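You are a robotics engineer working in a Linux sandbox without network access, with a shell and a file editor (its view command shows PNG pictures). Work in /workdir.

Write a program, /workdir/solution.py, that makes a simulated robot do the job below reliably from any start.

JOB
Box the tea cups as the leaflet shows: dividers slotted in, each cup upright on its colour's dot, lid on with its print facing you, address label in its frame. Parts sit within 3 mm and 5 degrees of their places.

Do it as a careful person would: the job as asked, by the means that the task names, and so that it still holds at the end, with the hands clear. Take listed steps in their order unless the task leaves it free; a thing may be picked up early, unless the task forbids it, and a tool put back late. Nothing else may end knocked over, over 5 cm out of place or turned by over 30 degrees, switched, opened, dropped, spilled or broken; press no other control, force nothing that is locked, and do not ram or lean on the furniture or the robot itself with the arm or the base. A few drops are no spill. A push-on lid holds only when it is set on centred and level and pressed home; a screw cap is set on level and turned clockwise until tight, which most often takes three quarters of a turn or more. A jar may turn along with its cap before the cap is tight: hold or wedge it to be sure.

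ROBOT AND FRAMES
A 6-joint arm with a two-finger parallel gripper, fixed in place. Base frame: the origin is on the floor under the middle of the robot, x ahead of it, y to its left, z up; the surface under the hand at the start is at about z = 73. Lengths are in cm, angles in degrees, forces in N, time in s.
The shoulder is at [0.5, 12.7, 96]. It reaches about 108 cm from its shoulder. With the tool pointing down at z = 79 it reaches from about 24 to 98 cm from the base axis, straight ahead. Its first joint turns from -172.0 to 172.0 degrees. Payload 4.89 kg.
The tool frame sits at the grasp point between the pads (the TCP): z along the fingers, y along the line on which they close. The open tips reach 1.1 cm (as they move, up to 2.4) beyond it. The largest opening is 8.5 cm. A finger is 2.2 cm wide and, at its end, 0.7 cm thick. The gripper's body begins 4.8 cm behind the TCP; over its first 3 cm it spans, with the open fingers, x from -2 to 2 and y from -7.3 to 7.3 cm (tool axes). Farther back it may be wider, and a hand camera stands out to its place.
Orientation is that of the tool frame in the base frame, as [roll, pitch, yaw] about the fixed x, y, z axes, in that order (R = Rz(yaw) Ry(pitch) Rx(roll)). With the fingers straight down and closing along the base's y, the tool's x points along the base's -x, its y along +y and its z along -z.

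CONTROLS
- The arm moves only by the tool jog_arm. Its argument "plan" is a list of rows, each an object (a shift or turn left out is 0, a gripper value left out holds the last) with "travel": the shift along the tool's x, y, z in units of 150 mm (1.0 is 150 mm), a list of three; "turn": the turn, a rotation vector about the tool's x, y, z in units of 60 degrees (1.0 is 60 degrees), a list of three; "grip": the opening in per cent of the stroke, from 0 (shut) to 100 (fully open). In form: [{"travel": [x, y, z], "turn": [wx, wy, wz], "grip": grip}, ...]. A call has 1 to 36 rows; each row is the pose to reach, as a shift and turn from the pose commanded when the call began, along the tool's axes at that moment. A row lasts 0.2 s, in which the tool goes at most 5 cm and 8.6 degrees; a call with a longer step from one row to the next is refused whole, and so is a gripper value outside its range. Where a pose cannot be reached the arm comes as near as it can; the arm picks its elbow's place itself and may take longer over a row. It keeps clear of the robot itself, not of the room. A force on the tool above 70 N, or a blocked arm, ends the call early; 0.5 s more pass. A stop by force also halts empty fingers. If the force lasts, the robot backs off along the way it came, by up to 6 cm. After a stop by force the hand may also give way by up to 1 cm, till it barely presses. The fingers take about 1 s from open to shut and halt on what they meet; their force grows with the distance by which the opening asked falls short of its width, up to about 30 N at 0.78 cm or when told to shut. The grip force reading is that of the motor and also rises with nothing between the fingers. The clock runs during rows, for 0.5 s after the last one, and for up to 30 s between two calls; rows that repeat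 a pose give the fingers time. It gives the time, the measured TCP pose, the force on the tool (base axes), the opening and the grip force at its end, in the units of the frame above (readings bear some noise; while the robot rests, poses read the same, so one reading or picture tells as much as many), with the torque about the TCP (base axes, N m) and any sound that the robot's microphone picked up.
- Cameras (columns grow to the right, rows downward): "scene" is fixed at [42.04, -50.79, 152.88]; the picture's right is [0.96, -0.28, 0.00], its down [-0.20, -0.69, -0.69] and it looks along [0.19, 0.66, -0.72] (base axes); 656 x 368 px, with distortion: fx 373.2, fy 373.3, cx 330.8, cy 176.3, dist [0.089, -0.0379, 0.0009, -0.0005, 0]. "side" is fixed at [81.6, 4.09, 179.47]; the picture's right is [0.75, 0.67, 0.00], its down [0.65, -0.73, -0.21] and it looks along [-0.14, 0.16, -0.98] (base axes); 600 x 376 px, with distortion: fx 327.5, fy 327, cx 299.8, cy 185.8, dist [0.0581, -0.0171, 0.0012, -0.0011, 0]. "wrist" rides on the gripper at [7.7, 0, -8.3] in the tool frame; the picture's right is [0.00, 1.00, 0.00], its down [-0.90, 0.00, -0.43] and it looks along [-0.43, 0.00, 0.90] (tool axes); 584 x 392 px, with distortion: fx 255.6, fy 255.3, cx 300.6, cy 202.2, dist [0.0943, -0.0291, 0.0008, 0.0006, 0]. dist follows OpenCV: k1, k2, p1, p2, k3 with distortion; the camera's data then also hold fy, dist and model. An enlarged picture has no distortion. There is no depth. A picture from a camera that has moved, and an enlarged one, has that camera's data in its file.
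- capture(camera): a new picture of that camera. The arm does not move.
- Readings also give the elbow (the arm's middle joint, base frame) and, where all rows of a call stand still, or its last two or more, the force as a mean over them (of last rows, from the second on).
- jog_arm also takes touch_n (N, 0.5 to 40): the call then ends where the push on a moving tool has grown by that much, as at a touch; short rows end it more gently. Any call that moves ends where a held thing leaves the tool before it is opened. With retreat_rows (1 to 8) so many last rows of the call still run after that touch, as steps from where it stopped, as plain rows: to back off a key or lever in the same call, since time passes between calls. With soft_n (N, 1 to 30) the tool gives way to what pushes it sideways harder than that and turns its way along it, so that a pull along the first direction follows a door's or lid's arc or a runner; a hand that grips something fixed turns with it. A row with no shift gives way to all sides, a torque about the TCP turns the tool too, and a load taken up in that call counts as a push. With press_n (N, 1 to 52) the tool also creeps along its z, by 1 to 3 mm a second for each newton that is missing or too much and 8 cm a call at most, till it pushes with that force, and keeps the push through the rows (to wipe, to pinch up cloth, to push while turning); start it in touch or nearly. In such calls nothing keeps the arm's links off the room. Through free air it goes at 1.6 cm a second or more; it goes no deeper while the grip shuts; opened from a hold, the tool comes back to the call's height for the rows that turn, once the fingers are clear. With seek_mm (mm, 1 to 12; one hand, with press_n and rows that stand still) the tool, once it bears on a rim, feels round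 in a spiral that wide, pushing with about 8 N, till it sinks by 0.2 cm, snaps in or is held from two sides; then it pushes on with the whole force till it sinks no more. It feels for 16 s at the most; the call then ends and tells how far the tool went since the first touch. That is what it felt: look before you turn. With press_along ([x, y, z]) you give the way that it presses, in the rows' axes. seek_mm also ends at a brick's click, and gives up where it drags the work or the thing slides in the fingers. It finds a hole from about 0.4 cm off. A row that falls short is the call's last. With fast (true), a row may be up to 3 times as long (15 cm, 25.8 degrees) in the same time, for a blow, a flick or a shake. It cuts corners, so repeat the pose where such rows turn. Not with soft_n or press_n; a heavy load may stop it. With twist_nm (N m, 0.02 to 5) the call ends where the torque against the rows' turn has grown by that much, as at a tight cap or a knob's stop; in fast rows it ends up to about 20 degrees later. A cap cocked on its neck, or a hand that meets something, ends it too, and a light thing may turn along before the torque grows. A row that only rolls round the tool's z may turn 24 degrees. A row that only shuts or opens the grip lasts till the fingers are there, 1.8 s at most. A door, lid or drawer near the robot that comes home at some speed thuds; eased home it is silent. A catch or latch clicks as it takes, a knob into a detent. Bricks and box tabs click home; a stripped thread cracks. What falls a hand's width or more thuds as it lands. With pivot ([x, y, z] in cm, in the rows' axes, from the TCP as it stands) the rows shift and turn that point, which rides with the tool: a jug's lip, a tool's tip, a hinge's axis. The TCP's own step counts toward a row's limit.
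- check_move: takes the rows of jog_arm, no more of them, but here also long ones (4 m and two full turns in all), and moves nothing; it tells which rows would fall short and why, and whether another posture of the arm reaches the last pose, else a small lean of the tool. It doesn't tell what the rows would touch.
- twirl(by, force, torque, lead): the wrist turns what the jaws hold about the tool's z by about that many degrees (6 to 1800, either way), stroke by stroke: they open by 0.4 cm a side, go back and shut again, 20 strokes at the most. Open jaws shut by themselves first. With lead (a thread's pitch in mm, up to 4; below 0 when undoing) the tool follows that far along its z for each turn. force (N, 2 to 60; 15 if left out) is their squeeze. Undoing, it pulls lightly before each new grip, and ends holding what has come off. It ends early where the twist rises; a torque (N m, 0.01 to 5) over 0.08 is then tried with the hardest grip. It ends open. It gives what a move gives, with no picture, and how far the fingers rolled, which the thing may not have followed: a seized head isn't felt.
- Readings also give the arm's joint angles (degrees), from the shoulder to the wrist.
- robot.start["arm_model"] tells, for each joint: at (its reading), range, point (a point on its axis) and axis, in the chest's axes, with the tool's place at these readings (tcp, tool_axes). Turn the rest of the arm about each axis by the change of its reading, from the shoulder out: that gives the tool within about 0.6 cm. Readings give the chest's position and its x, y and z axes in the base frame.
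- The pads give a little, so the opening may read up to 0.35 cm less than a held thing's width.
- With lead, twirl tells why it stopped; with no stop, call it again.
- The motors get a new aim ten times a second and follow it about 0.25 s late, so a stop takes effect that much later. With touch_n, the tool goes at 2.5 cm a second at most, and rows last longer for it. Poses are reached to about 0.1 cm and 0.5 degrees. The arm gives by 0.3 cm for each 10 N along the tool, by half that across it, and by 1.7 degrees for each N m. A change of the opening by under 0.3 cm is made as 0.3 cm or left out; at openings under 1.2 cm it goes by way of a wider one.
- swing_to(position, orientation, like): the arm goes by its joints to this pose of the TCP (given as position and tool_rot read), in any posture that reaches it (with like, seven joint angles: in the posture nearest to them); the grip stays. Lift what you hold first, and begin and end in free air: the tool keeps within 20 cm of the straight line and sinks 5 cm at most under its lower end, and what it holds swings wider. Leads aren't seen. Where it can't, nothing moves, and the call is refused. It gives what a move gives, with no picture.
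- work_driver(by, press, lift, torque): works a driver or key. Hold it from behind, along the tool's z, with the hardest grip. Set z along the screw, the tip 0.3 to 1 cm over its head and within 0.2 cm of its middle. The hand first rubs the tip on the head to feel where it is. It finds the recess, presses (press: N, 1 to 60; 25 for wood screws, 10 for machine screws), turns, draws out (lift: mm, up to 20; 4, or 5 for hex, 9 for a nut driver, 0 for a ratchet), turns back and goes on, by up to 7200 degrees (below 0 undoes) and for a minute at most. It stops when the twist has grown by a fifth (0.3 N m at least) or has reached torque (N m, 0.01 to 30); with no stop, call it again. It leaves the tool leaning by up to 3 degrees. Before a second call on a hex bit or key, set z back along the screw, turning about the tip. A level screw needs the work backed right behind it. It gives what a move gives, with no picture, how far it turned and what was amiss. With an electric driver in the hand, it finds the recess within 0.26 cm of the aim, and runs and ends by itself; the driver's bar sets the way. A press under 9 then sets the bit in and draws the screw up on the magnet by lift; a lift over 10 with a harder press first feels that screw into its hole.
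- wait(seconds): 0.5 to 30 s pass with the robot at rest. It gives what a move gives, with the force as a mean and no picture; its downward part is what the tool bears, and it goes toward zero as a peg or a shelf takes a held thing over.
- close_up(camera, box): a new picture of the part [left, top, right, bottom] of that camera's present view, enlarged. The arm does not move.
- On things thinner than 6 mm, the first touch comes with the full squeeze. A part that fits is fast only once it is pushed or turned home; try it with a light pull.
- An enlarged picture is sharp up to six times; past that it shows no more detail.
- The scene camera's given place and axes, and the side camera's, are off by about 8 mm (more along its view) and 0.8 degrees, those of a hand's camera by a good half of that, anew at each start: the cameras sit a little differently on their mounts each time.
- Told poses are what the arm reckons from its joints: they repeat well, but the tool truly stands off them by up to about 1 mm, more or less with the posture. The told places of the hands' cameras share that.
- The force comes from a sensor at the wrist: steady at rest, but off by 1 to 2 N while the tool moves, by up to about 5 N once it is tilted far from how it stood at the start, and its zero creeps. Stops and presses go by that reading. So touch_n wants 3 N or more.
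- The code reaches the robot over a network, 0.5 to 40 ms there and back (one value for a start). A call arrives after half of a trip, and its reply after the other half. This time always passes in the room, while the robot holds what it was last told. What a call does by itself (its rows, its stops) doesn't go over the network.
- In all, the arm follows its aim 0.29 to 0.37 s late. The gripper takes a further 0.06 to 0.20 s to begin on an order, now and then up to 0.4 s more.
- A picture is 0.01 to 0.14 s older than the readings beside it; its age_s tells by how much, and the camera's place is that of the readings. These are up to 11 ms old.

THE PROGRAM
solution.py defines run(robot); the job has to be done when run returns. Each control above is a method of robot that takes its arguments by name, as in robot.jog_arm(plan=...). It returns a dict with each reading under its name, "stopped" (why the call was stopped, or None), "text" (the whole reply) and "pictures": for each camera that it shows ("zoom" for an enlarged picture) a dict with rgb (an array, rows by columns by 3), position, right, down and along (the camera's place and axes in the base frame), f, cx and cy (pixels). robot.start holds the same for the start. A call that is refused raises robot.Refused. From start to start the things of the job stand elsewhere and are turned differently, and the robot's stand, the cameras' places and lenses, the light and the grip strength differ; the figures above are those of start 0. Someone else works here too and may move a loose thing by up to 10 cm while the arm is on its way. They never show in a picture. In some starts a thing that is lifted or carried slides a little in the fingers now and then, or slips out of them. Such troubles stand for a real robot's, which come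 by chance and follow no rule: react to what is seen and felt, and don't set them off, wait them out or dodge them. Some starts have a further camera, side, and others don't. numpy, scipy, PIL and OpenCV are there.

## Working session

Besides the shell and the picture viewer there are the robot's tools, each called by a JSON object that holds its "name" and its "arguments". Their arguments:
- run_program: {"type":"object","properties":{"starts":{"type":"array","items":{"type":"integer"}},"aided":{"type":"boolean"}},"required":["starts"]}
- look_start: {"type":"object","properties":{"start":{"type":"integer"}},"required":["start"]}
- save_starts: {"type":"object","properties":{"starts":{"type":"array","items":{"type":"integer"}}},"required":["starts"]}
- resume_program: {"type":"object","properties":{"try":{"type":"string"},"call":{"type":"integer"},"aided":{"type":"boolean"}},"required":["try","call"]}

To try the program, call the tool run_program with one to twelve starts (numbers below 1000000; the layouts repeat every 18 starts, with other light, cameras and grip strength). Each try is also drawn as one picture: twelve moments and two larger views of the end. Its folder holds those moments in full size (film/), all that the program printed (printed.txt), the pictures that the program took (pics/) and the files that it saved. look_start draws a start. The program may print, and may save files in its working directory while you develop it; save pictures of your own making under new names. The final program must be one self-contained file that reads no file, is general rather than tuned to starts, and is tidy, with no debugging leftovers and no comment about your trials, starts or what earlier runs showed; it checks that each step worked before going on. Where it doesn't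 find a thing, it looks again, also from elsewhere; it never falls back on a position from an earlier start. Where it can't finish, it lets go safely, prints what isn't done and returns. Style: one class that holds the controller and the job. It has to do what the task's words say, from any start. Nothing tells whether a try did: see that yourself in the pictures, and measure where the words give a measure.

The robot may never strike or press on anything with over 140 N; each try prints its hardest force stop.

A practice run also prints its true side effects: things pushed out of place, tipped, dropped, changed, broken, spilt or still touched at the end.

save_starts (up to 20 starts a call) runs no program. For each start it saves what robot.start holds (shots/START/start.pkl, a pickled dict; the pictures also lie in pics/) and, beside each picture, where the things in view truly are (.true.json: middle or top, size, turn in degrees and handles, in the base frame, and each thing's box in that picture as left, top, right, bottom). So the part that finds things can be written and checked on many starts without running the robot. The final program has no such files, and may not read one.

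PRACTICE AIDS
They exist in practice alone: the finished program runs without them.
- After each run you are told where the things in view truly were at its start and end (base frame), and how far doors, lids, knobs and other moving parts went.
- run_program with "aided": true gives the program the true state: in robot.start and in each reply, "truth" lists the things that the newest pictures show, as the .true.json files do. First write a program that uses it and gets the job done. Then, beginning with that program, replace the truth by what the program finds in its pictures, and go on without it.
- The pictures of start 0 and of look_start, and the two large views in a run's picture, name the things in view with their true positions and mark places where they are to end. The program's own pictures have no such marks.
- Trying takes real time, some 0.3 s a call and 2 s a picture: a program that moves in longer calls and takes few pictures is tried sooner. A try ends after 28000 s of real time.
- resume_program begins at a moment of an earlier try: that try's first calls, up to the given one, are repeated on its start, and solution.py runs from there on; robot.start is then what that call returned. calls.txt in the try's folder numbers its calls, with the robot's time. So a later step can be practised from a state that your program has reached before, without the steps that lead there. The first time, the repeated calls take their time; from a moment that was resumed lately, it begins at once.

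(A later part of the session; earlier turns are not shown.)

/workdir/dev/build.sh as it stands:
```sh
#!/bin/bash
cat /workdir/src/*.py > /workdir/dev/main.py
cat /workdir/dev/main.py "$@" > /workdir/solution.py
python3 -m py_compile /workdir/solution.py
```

View /workdir/runs/072_start76/film.png

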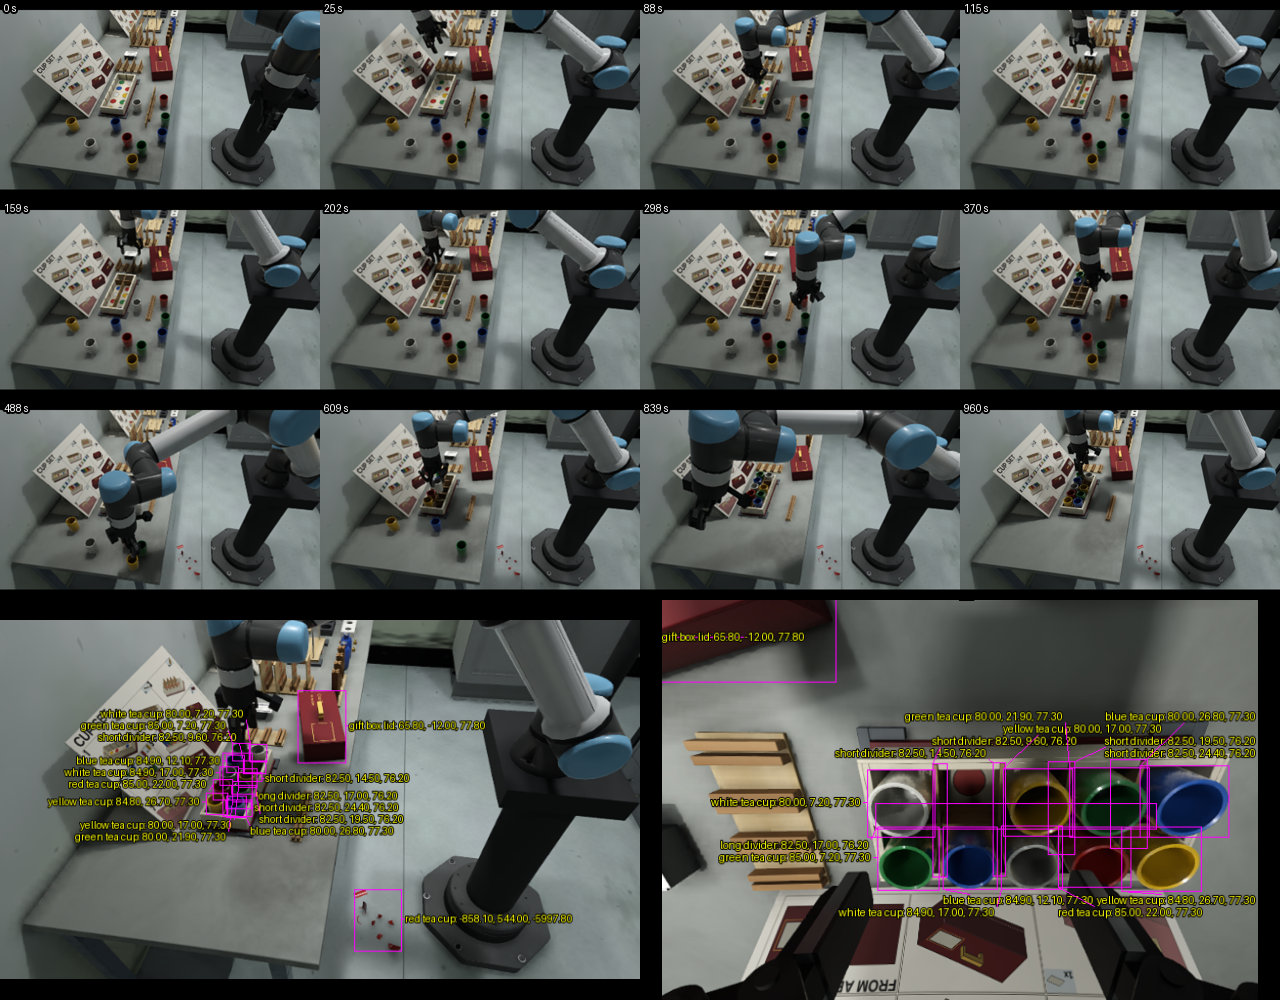

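```bash
cd /workdir; for b in 033 037 038 045 060 067 072; do for d in runs/${b}_start*; do if ! grep -q '^Done' $d/printed.txt; then echo "$d: $(grep -v 'not home' $d/printed.txt | head -3 | tr '\n' '|' | cut -c1-200) ... $(tail -1 $d/printed.txt | cut -c1-110)"; fi; done; done; echo; for k in 'a divider slipped' 'cup slipped' 'lid slipped' 'label is not in' 'not where it was seen' 'heard: crash'; do echo "$k: $(cat runs/0{33,37,38,45,60,67,72}_start*/printed.txt | grep -c "$k")"; done; grep -l 'heard: crash' runs/0*/log.txt
```

```text
runs/033_start20: !! slide_in #186 a divider does not go into its place|!! slide_in #295 a divider does not go into its place|!! slide_in #408 a divider does not go into its place| ... Stopped: a divider does not go into its place. Not done: short divider 4, cup 1 (green), cup 2 (blue), cup 3 (
runs/033_start23: !! take_cup #146 a white cup is not where it was seen|!! take_cup #264 a blue cup is not where it was seen|!! take_cup #288 a blue cup is not where it was seen| ... Stopped: a blue cup is not where it was seen. Not done: cup 10 (blue), the lid, the label.
runs/033_start24: !! put_cup #166 a blue cup slipped out of the fingers|!! take_label #666 a move ended early: stopped in row 3: the held thing left the tool; the commanded pose is now the measured one|!! take_label #6 ... Stopped: the label was not found. Not done: the label.
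runs/033_start28: !! take_cup #146 a white cup is not where it was seen|!! take_label #619 a move ended early: the arm fell short|!! take_label #775 the label was not found| ... Stopped: the label was not found. Not done: the label.
runs/037_start34: !! slot_divider #59 a divider slipped out of the fingers|!! put_cup #140 a blue cup did not go down|!! put_cup #219 a blue cup did not go down| ... Stopped: a blue cup did not go down. Not done: cup 2 (blue), cup 6 (white), cup 7 (red), cup 8 (yellow), cup 9
runs/037_start36: !! slot_divider #119 a divider is not where it was seen|!! slot_divider #152 no divider was found|!! slot_divider #173 a divider is not where it was seen| ... Stopped: no divider was found. Not done: the long divider, short divider 1, short divider 2, short divider 3, 
runs/038_start43: !! lay_label #314 the label is not in the fingers|!! take_label #333 the label was not found|!! take_label #366 the label was not found| ... Stopped: the label was not found. Not done: the label.
runs/038_start50: !! slide_in #388 the lid does not go into its place|!! lay_label #489 the label is not in the fingers|!! take_label #508 the label was not found| ... Stopped: the label was not found. Not done: the label.
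runs/045_start54: !! measure_label #354 the label was not found|!! measure_label #395 the label was not found|!! measure_label #422 the label was not found| ... Stopped: the label was not found. Not done: the label.
runs/045_start63: !! slot_divider #69 no divider was found|!! slot_divider #90 a divider is not where it was seen|!! slot_divider #111 a divider is not where it was seen| ... Stopped: the label was not found. Not done: the label.
runs/060_start157: !! measure_label #356 the label was not found|!! measure_label #397 the label was not found|!! measure_label #424 the label was not found| ... Stopped: the label was not found. Not done: the label.
runs/060_start167: !! put_cup #200 a white cup slipped out of the fingers|!! measure_label #391 the label was not found|!! measure_label #425 a move ended early: stopped in row 33: the force on the tool passed its limit ... Stopped: the label was not found. Not done: the label.
runs/060_start171: !! slot_divider #74 a divider slipped out of the fingers|!! slot_divider #100 a divider slipped out of the fingers|!! measure_label #431 the label was not found| ... Stopped: the label was not found. Not done: the label.
runs/060_start187: !! measure_label #339 the label was not found|!! measure_label #372 the label was not found|!! measure_label #391 the label was not found| ... Stopped: the label was not found. Not done: the label.
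runs/067_start66: !! put_cup #184 a red cup slipped out of the fingers|!! put_cup #227 a red cup slipped out of the fingers|!! pack_cup #261 no red cup was found| ... Stopped: no red cup was found. Not done: cup 4 (red), cup 6 (white), cup 7 (red), cup 8 (yellow), cup 9 (green
runs/067_start71: Stopped: sticking the label on did not come out right. Not done: sticking the label on.| ... Stopped: sticking the label on did not come out right. Not done: sticking the label on.
runs/072_start76: !! put_cup #161 a white cup slipped out of the fingers|!! put_cup #190 a red cup slipped out of the fingers|!! pack_cup #276 no red cup was found| ... Stopped: no red cup was found. Not done: cup 7 (red), the lid, taking the label, sticking the label on.

a divider slipped: 12
cup slipped: 24
lid slipped: 1
label is not in: 2
not where it was seen: 31
heard: crash: 0
runs/067_start66/log.txt
runs/072_start76/log.txt
```

```bash
cd /workdir; for d in 037_start34 037_start36 033_start20 045_start63; do echo == $d; ls runs/$d | grep -v pkl | tr '\n' ' '; echo; head -8 runs/$d/printed.txt | cut -c1-160; done; grep -c . runs/037_start36/log.txt; grep -n -A12 '> slot_divider' runs/037_start36/log.txt | head -60 | cut -c1-230
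```

```text
== 037_start34
calls.txt film film.png log.txt pics printed.txt solution.py 
!! slot_divider #59 a divider slipped out of the fingers
!! put_cup #140 a blue cup did not go down
!! not home cup_is_home #152
!! put_cup #219 a blue cup did not go down
!! not home cup_is_home #231
!! put_cup #271 a blue cup did not go down
!! not home cup_is_home #283
!! put_cup #309 a blue cup did not go down
== 037_start36
calls.txt film film.png log.txt pics printed.txt solution.py 
!! not home divider_is_home #101
!! slot_divider #119 a divider is not where it was seen
!! not home divider_is_home #122
!! slot_divider #152 no divider was found
!! not home divider_is_home #155
!! slot_divider #173 a divider is not where it was seen
!! not home divider_is_home #176
!! slot_divider #206 no divider was found
== 033_start20
calls.txt film film.png log.txt pics printed.txt solution.py 
!! slide_in #186 a divider does not go into its place
!! not home divider_is_home #197
!! slide_in #295 a divider does not go into its place
!! not home divider_is_home #306
!! slide_in #408 a divider does not go into its place
!! not home divider_is_home #419
!! slide_in #517 a divider does not go into its place
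!! not home divider_is_home #528
== 045_start63
calls.txt film film.png log.txt pics printed.txt solution.py 
!! slot_divider #69 no divider was found
!! not home divider_is_home #72
!! slot_divider #90 a divider is not where it was seen
!! not home divider_is_home #93
!! slot_divider #111 a divider is not where it was seen
!! not home divider_is_home #114
!! slot_divider #137 the jaws missed a divider
!! not home divider_is_home #140
381
58:> slot_divider 25.00 [72.53, 12.02, 78.24] 89.98 #36
59-    #37 t 63.5 16  [55.12, 16.05, 90.7] [-180.0, -8.2, -90.1] F [0.1, -0.6, 0.0] M [0.1, 0.01, 0.0] o 8.53 0.1 
60-  look slot_divider #38
61-  = measure_divider {place=[55.01, 18.34, 77.42] yaw=90.00 length=25.00 score=1.25 strength=0.33}
62-    #39 t 65.2 5  [55.01, 18.37, 81.16] [-179.9, -0.1, -90.2] F [0.4, -0.7, -0.5] M [0.11, 0.05, 0.0] o 1.81 0.0 
63-> lower [55.01, 18.34, 78.14] #39
64-    #40 t 67.3 7 {'touch_n': 5} [55.04, 18.38, 78.15] [-179.9, -0.1, -90.2] F [0.4, -0.4, -0.5] M [0.06, 0.05, 0.0] o 1.81 0.1 
65-< lower 0.01
66-    #41 t 69.2 3  [55.04, 18.38, 78.14] [-179.9, -0.1, -90.2] F [0.33, -0.53, -0.48] M [0.04, 0.02, 0.02] o 0.28 27.6 
67-    #42 t 76.0 31  [72.53, 12.03, 84.46] [-179.9, -0.1, -90.2] F [0.4, -0.7, 0.1] M [0.1, 0.05, -0.01] o 0.28 27.9 
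68-> slide_in [72.53, 12.02, 78.96] R[-180.0, 0.0, -90.0] 2.70 #42
69-    #43 t 77.1 2  [72.53, 12.03, 84.46] [-179.9, -0.1, -90.2] F [0.4, -0.7, 0.1] M [0.1, 0.05, -0.01] o 0.28 27.7 
70-    #44 t 78.2 2  [72.53, 12.03, 84.46] [179.8, 0.1, -89.8] F [0.6, -0.7, -0.1] M [0.1, 0.08, 0.0] o 0.28 27.9 
--
193:> slot_divider 25.00 [72.53, 12.02, 78.24] 89.98 #117
194-    #118 t 186.8 16  [55.28, 13.23, 90.66] [-179.8, -8.1, -90.1] F [-0.2, -0.4, -0.2] M [0.07, -0.03, 0.02] o 8.48 0.1 
195-  look slot_divider #119
196-  = measure_divider None
197-!! slot_divider a divider is not where it was seen
198-> stand_clear #119
199-    #120 t 187.9 2  [55.29, 13.22, 90.66] [-179.8, -8.1, -90.1] F [-0.33, -0.44, -0.19] M [0.05, -0.06, 0.02] o 8.48 0.0 
200-> divider_is_home 25.00 [72.53, 12.02, 78.24] 89.98 #120
201-> push_down [72.53, 19.02, 78.24] 8 #120
202-    #121 t 190.0 7  [72.5, 19.02, 83.78] [179.6, -0.2, -135.0] F [0.2, -0.3, -0.2] M [0.05, 0.0, -0.01] o 0.0 23.8 
203-> lower [72.53, 19.02, 79.84] 8 0.30 #121
204-    #122 t 192.9 14 {'touch_n': 8} [72.62, 19.03, 81.41] [179.9, 0.0, -135.0] F [0.7, 0.1, 2.1] M [0.05, 0.1, 0.0] o 0.0 24.4 stopped in row 12: the force on the tool changed by as much as was asked; the commanded pose now lie
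205-< lower 1.57
--
257:> slot_divider 25.00 [72.53, 12.02, 78.24] 89.98 #152
258-!! slot_divider no divider was found
259-> stand_clear #152
260-    #153 t 250.3 2  [75.91, 51.84, 109.74] [180.0, 11.9, 179.9] F [0.43, -1.11, 0.25] M [0.15, 0.03, 0.03] o 8.53 0.1 
261-> divider_is_home 25.00 [72.53, 12.02, 78.24] 89.98 #153
262-> push_down [72.53, 19.02, 78.24] 8 #153
263-    #154 t 253.8 14  [72.56, 19.02, 83.85] [-180.0, 0.1, -135.0] F [0.0, -0.8, 0.3] M [0.12, 0.0, 0.01] o 0.0 25.9 
264-> lower [72.53, 19.02, 79.84] 8 0.30 #154
265-    #155 t 256.8 14 {'touch_n': 8} [72.68, 19.05, 81.42] [-180.0, 0.0, -135.0] F [0.4, 0.4, 2.1] M [0.01, 0.07, -0.01] o 0.0 26.1 stopped in row 12: the force on the tool changed by as much as was asked; the commanded pose now
266-< lower 1.58
267-< push_down 0.78
268-< divider_is_home False
269-> survey #155
--
304:> slot_divider 25.00 [72.53, 12.02, 78.24] 89.98 #171
305-    #172 t 290.4 16  [54.37, 13.29, 90.62] [-180.0, -8.0, -90.3] F [0.1, -0.3, -0.4] M [0.07, 0.01, 0.0] o 8.48 0.0 
306-  look slot_divider #173
307-  = measure_divider None
308-!! slot_divider a divider is not where it was seen
309-> stand_clear #173
310-    #174 t 291.6 2  [54.37, 13.28, 90.62] [-180.0, -8.0, -90.3] F [0.15, -0.16, -0.29] M [0.05, 0.01, 0.01] o 8.48 0.0 
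311-> divider_is_home 25.00 [72.53, 12.02, 78.24] 89.98 #174
312-> push_down [72.53, 19.02, 78.24] 8 #174
313-    #175 t 293.7 7  [72.52, 19.08, 83.8] [180.0, 0.1, -134.7] F [0.3, -0.9, 0.2] M [0.11, 0.03, 0.0] o 0.0 26.3 
314-> lower [72.53, 19.02, 79.84] 8 0.30 #175
315-    #176 t 297.2 14 {'touch_n': 8} [72.56, 19.07, 79.93] [-179.9, 0.1, -134.7] F [-0.3, -0.3, 0.3] M [0.04, -0.04, 0.01] o 0.0 26.7 
316-< lower 0.09
--
368:> slot_divider 25.00 [72.53, 12.02, 78.24] 89.98 #206
369-!! slot_divider no divider was found
370-> stand_clear #206
371-    #207 t 352.7 2  [76.01, 51.86, 109.79] [179.9, 11.7, 179.7] F [0.7, -1.77, 0.29] M [0.27, 0.06, 0.04] o 8.53 0.1 
```

View /workdir/runs/037_start36/film.png

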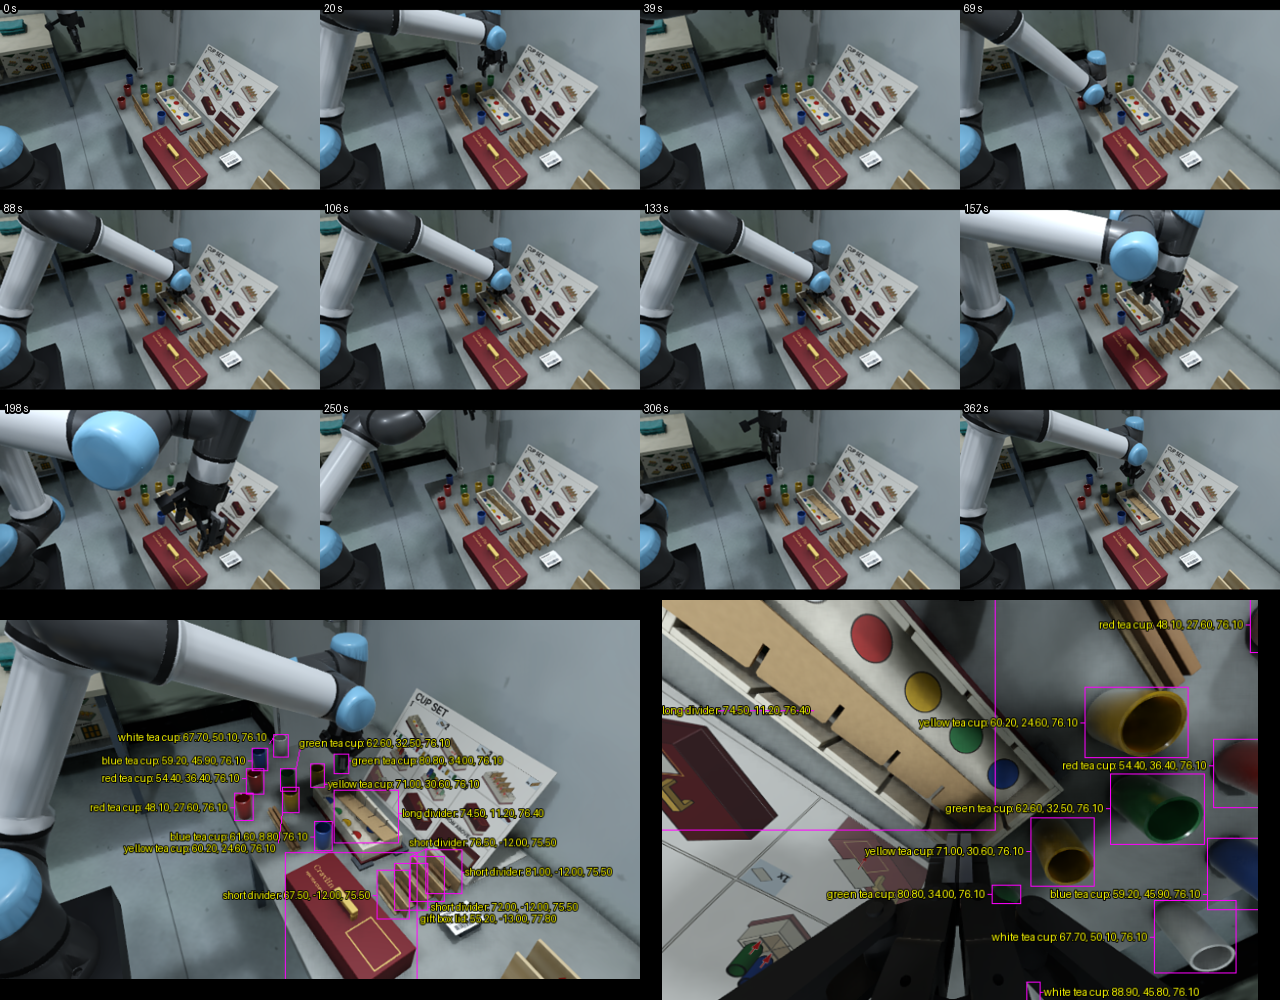

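```bash
cd /workdir; sed -n '/> slot_divider 10.30/,/#75 /p' runs/037_start34/log.txt | cut -c1-240 | head -50; echo; for f in runs/0{33,37,38,45,60,67,72}_start*/log.txt; do grep -B3 '!! slot_divider a divider slipped' $f | grep 'left the tool' | sed "s|^|$(dirname $f | cut -c6-) |" | cut -c1-190; done
```

```text
> slot_divider 10.30 [72.56, 4.61, 78.18] 0.02 #52
    #53 t 102.6 24  [67.47, -12.24, 84.49] [-179.9, -7.6, 89.8] F [-1.5, 0.2, 0.9] M [-0.05, -0.21, -0.02] o 8.47 0.1 
  look slot_divider #54
  = measure_divider {place=[67.58, -12.11, 77.36] yaw=-90.00 length=10.30 score=1.32 strength=0.56}
    #55 t 104.4 5  [67.47, -9.86, 81.09] [-180.0, 0.2, 89.8] F [-0.3, 1.4, 0.4] M [-0.2, -0.06, 0.02] o 1.75 0.0 
> lower [67.58, -9.91, 78.07] #55
    #56 t 106.5 7 {'touch_n': 5} [67.49, -9.85, 78.09] [-180.0, 0.2, 89.8] F [-0.1, 0.4, 1.3] M [-0.07, -0.03, 0.01] o 1.75 0.0 
< lower 0.02
    #57 t 108.4 3  [67.49, -9.85, 78.09] [180.0, 0.2, 89.9] F [0.2, 0.74, 1.33] M [-0.13, 0.0, 0.01] o 0.29 23.9 
    #58 t 114.8 31  [70.31, 4.59, 84.84] [-179.7, 0.0, 179.7] F [-0.4, 1.8, 0.4] M [-0.26, -0.07, 0.02] o 0.0 23.4 stopped in row 30: the held thing left the tool; the commanded pose is now the measured one
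    #59 t 116.1 3  [70.32, 4.59, 84.84] [-179.7, 0.0, 179.7] F [-0.67, 1.76, 0.61] M [-0.23, -0.07, 0.02] o 0.0 23.1 
!! slot_divider a divider slipped out of the fingers
> stand_clear #59
    #60 t 118.0 6  [70.31, 4.59, 88.85] [-179.7, 0.1, 179.7] F [0.0, 0.9, -0.6] M [-0.15, -0.01, 0.0] o 0.0 23.4 
> divider_is_home 10.30 [72.56, 4.61, 78.18] 0.02 #60
> push_down [75.45, 4.61, 78.18] 8 #60
    #61 t 120.0 7  [75.48, 4.63, 83.79] [-180.0, 0.0, -134.9] F [-0.2, 0.3, 0.5] M [-0.05, -0.03, 0.02] o 0.0 23.1 
> lower [75.45, 4.61, 79.77] 8 0.30 #61
    #62 t 123.3 14 {'touch_n': 8} [75.46, 4.63, 80.81] [-180.0, 0.0, -135.0] F [-1.9, 1.5, 2.8] M [-0.22, -0.22, 0.02] o 0.0 19.3 stopped in row 14: the force on the tool changed by as much as was asked; the commanded pose now lies on the r
< lower 1.04
< push_down 0.24
> push_down [69.68, 4.61, 78.18] 8 #62
    #63 t 124.8 4  [69.75, 4.58, 83.71] [-180.0, 0.0, -135.0] F [-0.3, 1.0, 1.6] M [-0.12, -0.05, 0.01] o 0.0 23.5 
> lower [69.68, 4.61, 79.77] 8 0.30 #63
    #64 t 128.1 14 {'touch_n': 8} [69.71, 4.58, 80.82] [-180.0, 0.0, -135.0] F [-1.1, 1.4, 2.5] M [-0.18, -0.13, 0.03] o 0.0 18.5 stopped in row 14: the force on the tool changed by as much as was asked; the commanded pose now lies on the r
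< lower 1.05
< push_down 0.25
< divider_is_home True
> slot_divider 10.30 [72.56, 9.51, 78.18] 0.02 #64
    #65 t 133.4 23  [72.03, -12.28, 84.42] [-179.8, -8.1, 90.2] F [-1.1, 1.4, 0.9] M [-0.21, -0.18, -0.01] o 8.52 0.1 
  look slot_divider #66
  = measure_divider {place=[72.09, -12.11, 77.36] yaw=-90.28 length=10.30 score=1.31 strength=0.21}
    #67 t 135.3 6  [72.07, -9.85, 81.03] [-179.7, 0.1, 89.6] F [-0.9, 0.6, 1.1] M [-0.1, -0.15, 0.02] o 1.75 0.0 
> lower [72.1, -9.91, 78.07] #67
    #68 t 137.2 6 {'touch_n': 5} [72.12, -9.89, 78.08] [-179.8, 0.1, 89.6] F [-1.0, 0.5, 0.4] M [-0.07, -0.14, 0.02] o 1.75 0.0 
< lower 0.01
    #69 t 139.1 3  [72.1, -9.89, 78.08] [-179.7, 0.1, 89.7] F [-1.71, 0.42, 0.7] M [-0.05, -0.12, 0.03] o 0.29 23.8 
    #70 t 146.2 32  [70.31, 9.46, 84.39] [-180.0, 0.2, -180.0] F [-1.0, 1.6, 1.1] M [-0.23, -0.15, 0.03] o 0.29 23.7 
> slide_in [70.36, 9.51, 78.89] R[-180.0, 0.0, -180.0] 2.70 #70
    #71 t 147.3 2  [70.3, 9.46, 84.39] [-180.0, 0.2, -180.0] F [-0.9, 1.8, 1.1] M [-0.26, -0.14, 0.03] o 0.29 23.8 
    #72 t 148.4 2  [70.38, 9.54, 84.39] [-180.0, 0.2, -180.0] F [-0.8, 0.9, 0.8] M [-0.12, -0.13, 0.02] o 0.29 23.8 
    #73 t 149.4 2  [70.38, 9.54, 84.38] [-179.9, -0.6, -180.0] F [-0.7, 1.4, 0.6] M [-0.2, -0.11, 0.02] o 0.29 24.0 
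> lower [70.36, 9.51, 78.74] #73
    #74 t 153.0 19 {'touch_n': 4} [70.43, 9.51, 80.54] [-179.9, -0.5, -180.0] F [-0.8, 1.5, -0.4] M [-0.22, -0.13, 0.0] o 0.29 24.1 stopped in row 15: the force on the tool changed by as much as was asked; the commanded pose now lies on the
< lower 1.80
    #75 t 154.4 3  [70.43, 9.51, 80.55] [-179.9, -0.5, -180.0] F [-0.9, 1.37, -0.12] M [-0.21, -0.14, 0.01] o 1.61 0.2 
> slot_divider 10.30 [72.56, 14.41, 78.18] 0.02 #80
    #81 t 172.0 24  [81.02, -12.37, 84.56] [179.8, -7.9, 90.4] F [-0.3, 1.2, 0.4] M [-0.17, -0.06, 0.0] o 8.52 0.0 
  look slot_divider #82
  = measure_divider {place=[81.1, -12.09, 77.36] yaw=-90.21 length=10.30 score=1.25 strength=0.09}

037_start34     #58 t 114.8 31  [70.31, 4.59, 84.84] [-179.7, 0.0, 179.7] F [-0.4, 1.8, 0.4] M [-0.26, -0.07, 0.02] o 0.0 23.4 stopped in row 30: the held thing left the tool; the commanded 
037_start41     #42 t 69.9 31  [50.0, 33.0, 83.38] [-179.9, -0.2, -89.7] F [0.5, -0.2, -0.2] M [0.03, 0.09, 0.01] o 0.0 26.2 stopped in row 6: the held thing left the tool; the commanded pos
038_start47     #92 t 202.5 36  [72.41, -4.9, 82.89] [180.0, 0.0, 90.1] F [-0.6, 0.0, -0.2] M [-0.02, -0.07, -0.03] o 0.0 19.1 stopped in row 6: the held thing left the tool; the commanded p
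045_start56     #88 t 174.9 32  [71.99, -49.84, 83.27] [-180.0, 0.0, 89.9] F [-0.5, 0.7, 0.1] M [-0.11, -0.08, 0.0] o 0.0 26.8 stopped in row 6: the held thing left the tool; the commanded p
045_start61     #75 t 151.9 32  [67.91, 2.87, 86.38] [-179.7, 0.0, 103.1] F [0.1, 0.3, 0.0] M [-0.04, 0.0, -0.01] o 0.0 19.2 stopped in row 12: the held thing left the tool; the commanded po
045_start62     #92 t 197.2 36  [87.02, -14.69, 83.13] [179.9, -0.1, 90.2] F [0.4, -0.6, -0.6] M [0.07, 0.04, -0.02] o 0.0 35.7 stopped in row 6: the held thing left the tool; the commanded 
060_start121     #42 t 80.0 31  [67.12, 30.62, 86.54] [179.7, 0.0, -90.0] F [-0.6, 0.6, 0.0] M [-0.1, -0.08, 0.0] o 0.0 26.7 stopped in row 17: the held thing left the tool; the commanded po
060_start171     #73 t 157.5 32  [71.96, -4.73, 83.51] [179.8, 0.2, 89.8] F [-0.4, 0.1, -0.3] M [-0.02, -0.07, 0.0] o 0.0 16.2 stopped in row 6: the held thing left the tool; the commanded p
060_start171     #99 t 214.8 36  [71.8, -4.55, 82.51] [179.9, -0.1, 90.1] F [0.1, -0.2, -0.2] M [0.02, 0.0, 0.0] o 0.0 17.2 stopped in row 5: the held thing left the tool; the commanded pose
067_start171     #58 t 115.9 31  [80.98, -4.81, 82.58] [180.0, 0.0, 89.7] F [0.2, -0.1, -0.2] M [0.01, 0.03, 0.0] o 0.0 16.8 stopped in row 5: the held thing left the tool; the commanded pos
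072_start77     #75 t 158.5 36  [66.97, 0.88, 83.29] [-180.0, -0.3, -89.8] F [0.2, 0.0, -0.4] M [0.01, 0.03, -0.02] o 0.0 18.8 stopped in row 6: the held thing left the tool; the commanded p
072_start83     #58 t 121.5 30  [81.47, -4.83, 82.37] [180.0, 0.2, 90.2] F [-0.2, 0.2, -0.2] M [-0.02, -0.02, 0.01] o 0.0 22.6 stopped in row 5: the held thing left the tool; the commanded p
```

View /workdir/runs/037_start34/film.png

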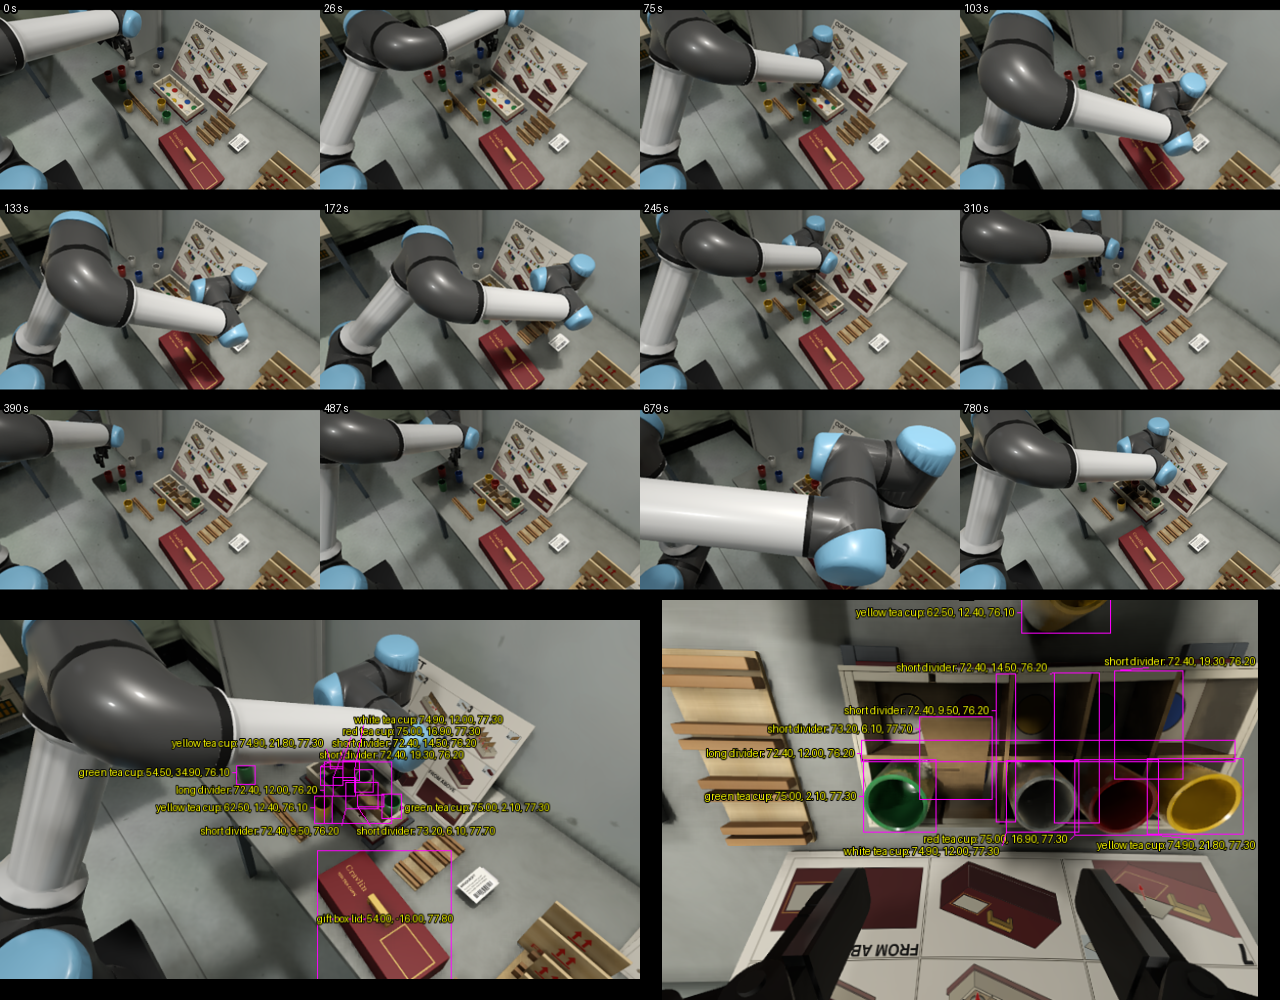

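```bash
cd /workdir; dev/build.sh; cat > dev/lint.py <<'E'
import ast,re,collections
src=open('/workdir/dev/main.py').read(); t=ast.parse(src)
names=collections.Counter(); attrs_load=collections.Counter(); attrs_def=set()
for n in ast.walk(t):
    if isinstance(n,ast.Name) and isinstance(n.ctx,ast.Load): names[n.id]+=1
    if isinstance(n,ast.Attribute):
        if isinstance(n.ctx,ast.Load): attrs_load[n.attr]+=1
        else: attrs_def.add(n.attr)
    if isinstance(n,ast.Call) and getattr(n.func,'id','')=='SimpleNamespace':
        attrs_def|={k.arg for k in n.keywords}
for n in t.body:
    if isinstance(n,ast.FunctionDef) and not names[n.name]: print('unused fn',n.name)
    if isinstance(n,ast.Assign):
        for x in ast.walk(n.targets[0]):
            if isinstance(x,ast.Name) and not names[x.id]: print('unused const',x.id)
    if isinstance(n,(ast.Import,ast.ImportFrom)):
        for a in n.names:
            if not names[a.asname or a.name]: print('unused import',a.name)
    if isinstance(n,ast.ClassDef):
        for m in n.body:
            if isinstance(m,ast.FunctionDef) and not attrs_load[m.name] and m.name!='__init__': print('unused method',m.name)
print('unread fields',[a for a in attrs_def if not attrs_load[a]])
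for f in ast.walk(t):
    if isinstance(f,ast.FunctionDef):
        loads={x.id for x in ast.walk(f) if isinstance(x,ast.Name) and isinstance(x.ctx,ast.Load)}
        st={x.id for x in ast.walk(f) if isinstance(x,ast.Name) and isinstance(x.ctx,ast.Store)}|{a.arg for a in f.args.args}
        u=[s for s in st-loads if not s.startswith('_') and s!='self']
        if u: print('unused in',f.name,u)
        if not ast.get_docstring(f) and f.end_lineno-f.lineno>9: print('no doc',f.name,f.end_lineno-f.lineno)
for i,l in enumerate(src.split('\n'),1):
    if len(l)>120: print(i,len(l),l.strip()[:100])
    if l!=l.rstrip(): print('trailing',i)
E
python3 dev/lint.py; grep -n 'share\|\.score' dev/main.py | cut -c1-150
```

```text
unused fn run
unread fields []
no doc __init__ 10
no doc close_lid 25
no doc work 14
54 122 NUDGES = np.array([(0, 0, 0), (0, 1, 0), (0, -1, 0), (1, 0, 0), (-1, 0, 0), (0, 0, 1), (0, 0, -1), (
423 121 score, yaw = match(grid, 17, range(0, 360, 3), (blend(views, grid, card), top), (blend(views, grid, 
446 133 return mean_over(outside(along, across + 1.4, (2.5, 0.45)) < 0) - mean_over(np.abs(outside(along, ac
448 124 score, yaw = match(grid, 5.2, range(0, 360, 4), (blend(views, grid, paper), margin), (blend(views, g
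468 123 rise = sum(np.mean(np.clip(slope(light(sample(view, sheet).min(-1)), 1, blur=2) / 0.06, -1, 1) * sho
502 126 curves = [rim - np.outer(depths, axis) + np.outer(widths, side) * sign for depths, widths in profile
566 126 """The place and yaw at which a level outline fits the pictures, starting from the thing's; its size
584 121 (1.4, half + 3.2, -2.2), (2.0, max(half + 3.7, 6.2), -5.5), (2.0, 7.3, -7.8), (3.75, 3.75, -10)])
623 122 rgb = sample(view, place + along * (half + offsets)[:, None] + across * np.array([-0.06, 0, 0.06])[:
652 128 return [(goal.place + along * (LABEL_HALF[0] - lengths @ np.cos(np.radians(row))) + Z * (lengths @ n
1027 121 places = (np.array([self.box] + [thing.place for thing in self.cups + self.dividers]) - self.box) @ 
1233 121 """Stand the held cup on clear table; if the hand is too slanted for that, lay it with its mouth to 
1253 123 packed = [self.cup_near(self.in_box(CELLS[cell]), 2) for cell, dot in enumerate(self.dot_colours) if
1284 125 lid = max((find_lid(views, at_height(centre, self.table + LID_HEIGHT + rise), half) for rise in (0, 
1313 122 lid = fit_lid([self.look()], SimpleNamespace(place=at - hold, axes=turned @ facing(180).T), (1.2, 0.
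270:    Returns the state and the share of the model's visible points that found an edge where the fit puts it.
485:        place, share = fit_outline(watching, lambda p, _: bore_outline(at_height(p, centre[2])), grid[index][:2],
488:        if share > 0.3:
491:            cups.append(SimpleNamespace(place=place, axis=Z, colour=colour, share=share, score=score[index]))
525:    state, share = max((fit_outline(views, lambda state, view: cup_outline(*pose(state), view), [*middle, way, 0],
528:    if share < 0.5:
533:                           share=share)
568:    state, share = fit_outline(views, lambda p, _: placed(outline, at_height(p, height), turn(Z, p[2]) * p[3]),
570:    return SimpleNamespace(place=at_height(state, height), yaw=state[2], share=share * (abs(state[3] - 1) < 0.04))
639:    state, share = fit_outline(views, lambda state, _: placed(outline, *pose(state)), np.zeros(6), reaches, gold_line,
642:    return SimpleNamespace(place=place, axes=axes, yaw=heading(axes[:, 0]), share=share) if share > 0.6 else None
662:    return label if label.share > 0.7 and colour_name(sample(view, margin[None])) == "white" else None
1018:                       if label.score > 0.8]
1021:            self.leaflet = leaflet if leaflet.score > 0.4 else None
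1071:                    if divider.score > least and self.beyond_box(divider.place) > 0]
1129:                     if self.beyond_box(cup.place) < 0 and cup.share > 0.5]
1285:                  key=lambda lid: lid.score)
1287:        return lid if lid.score > 1.0 else None
1379:        frame = frame if frame.share > 0.4 else self.frame()
```

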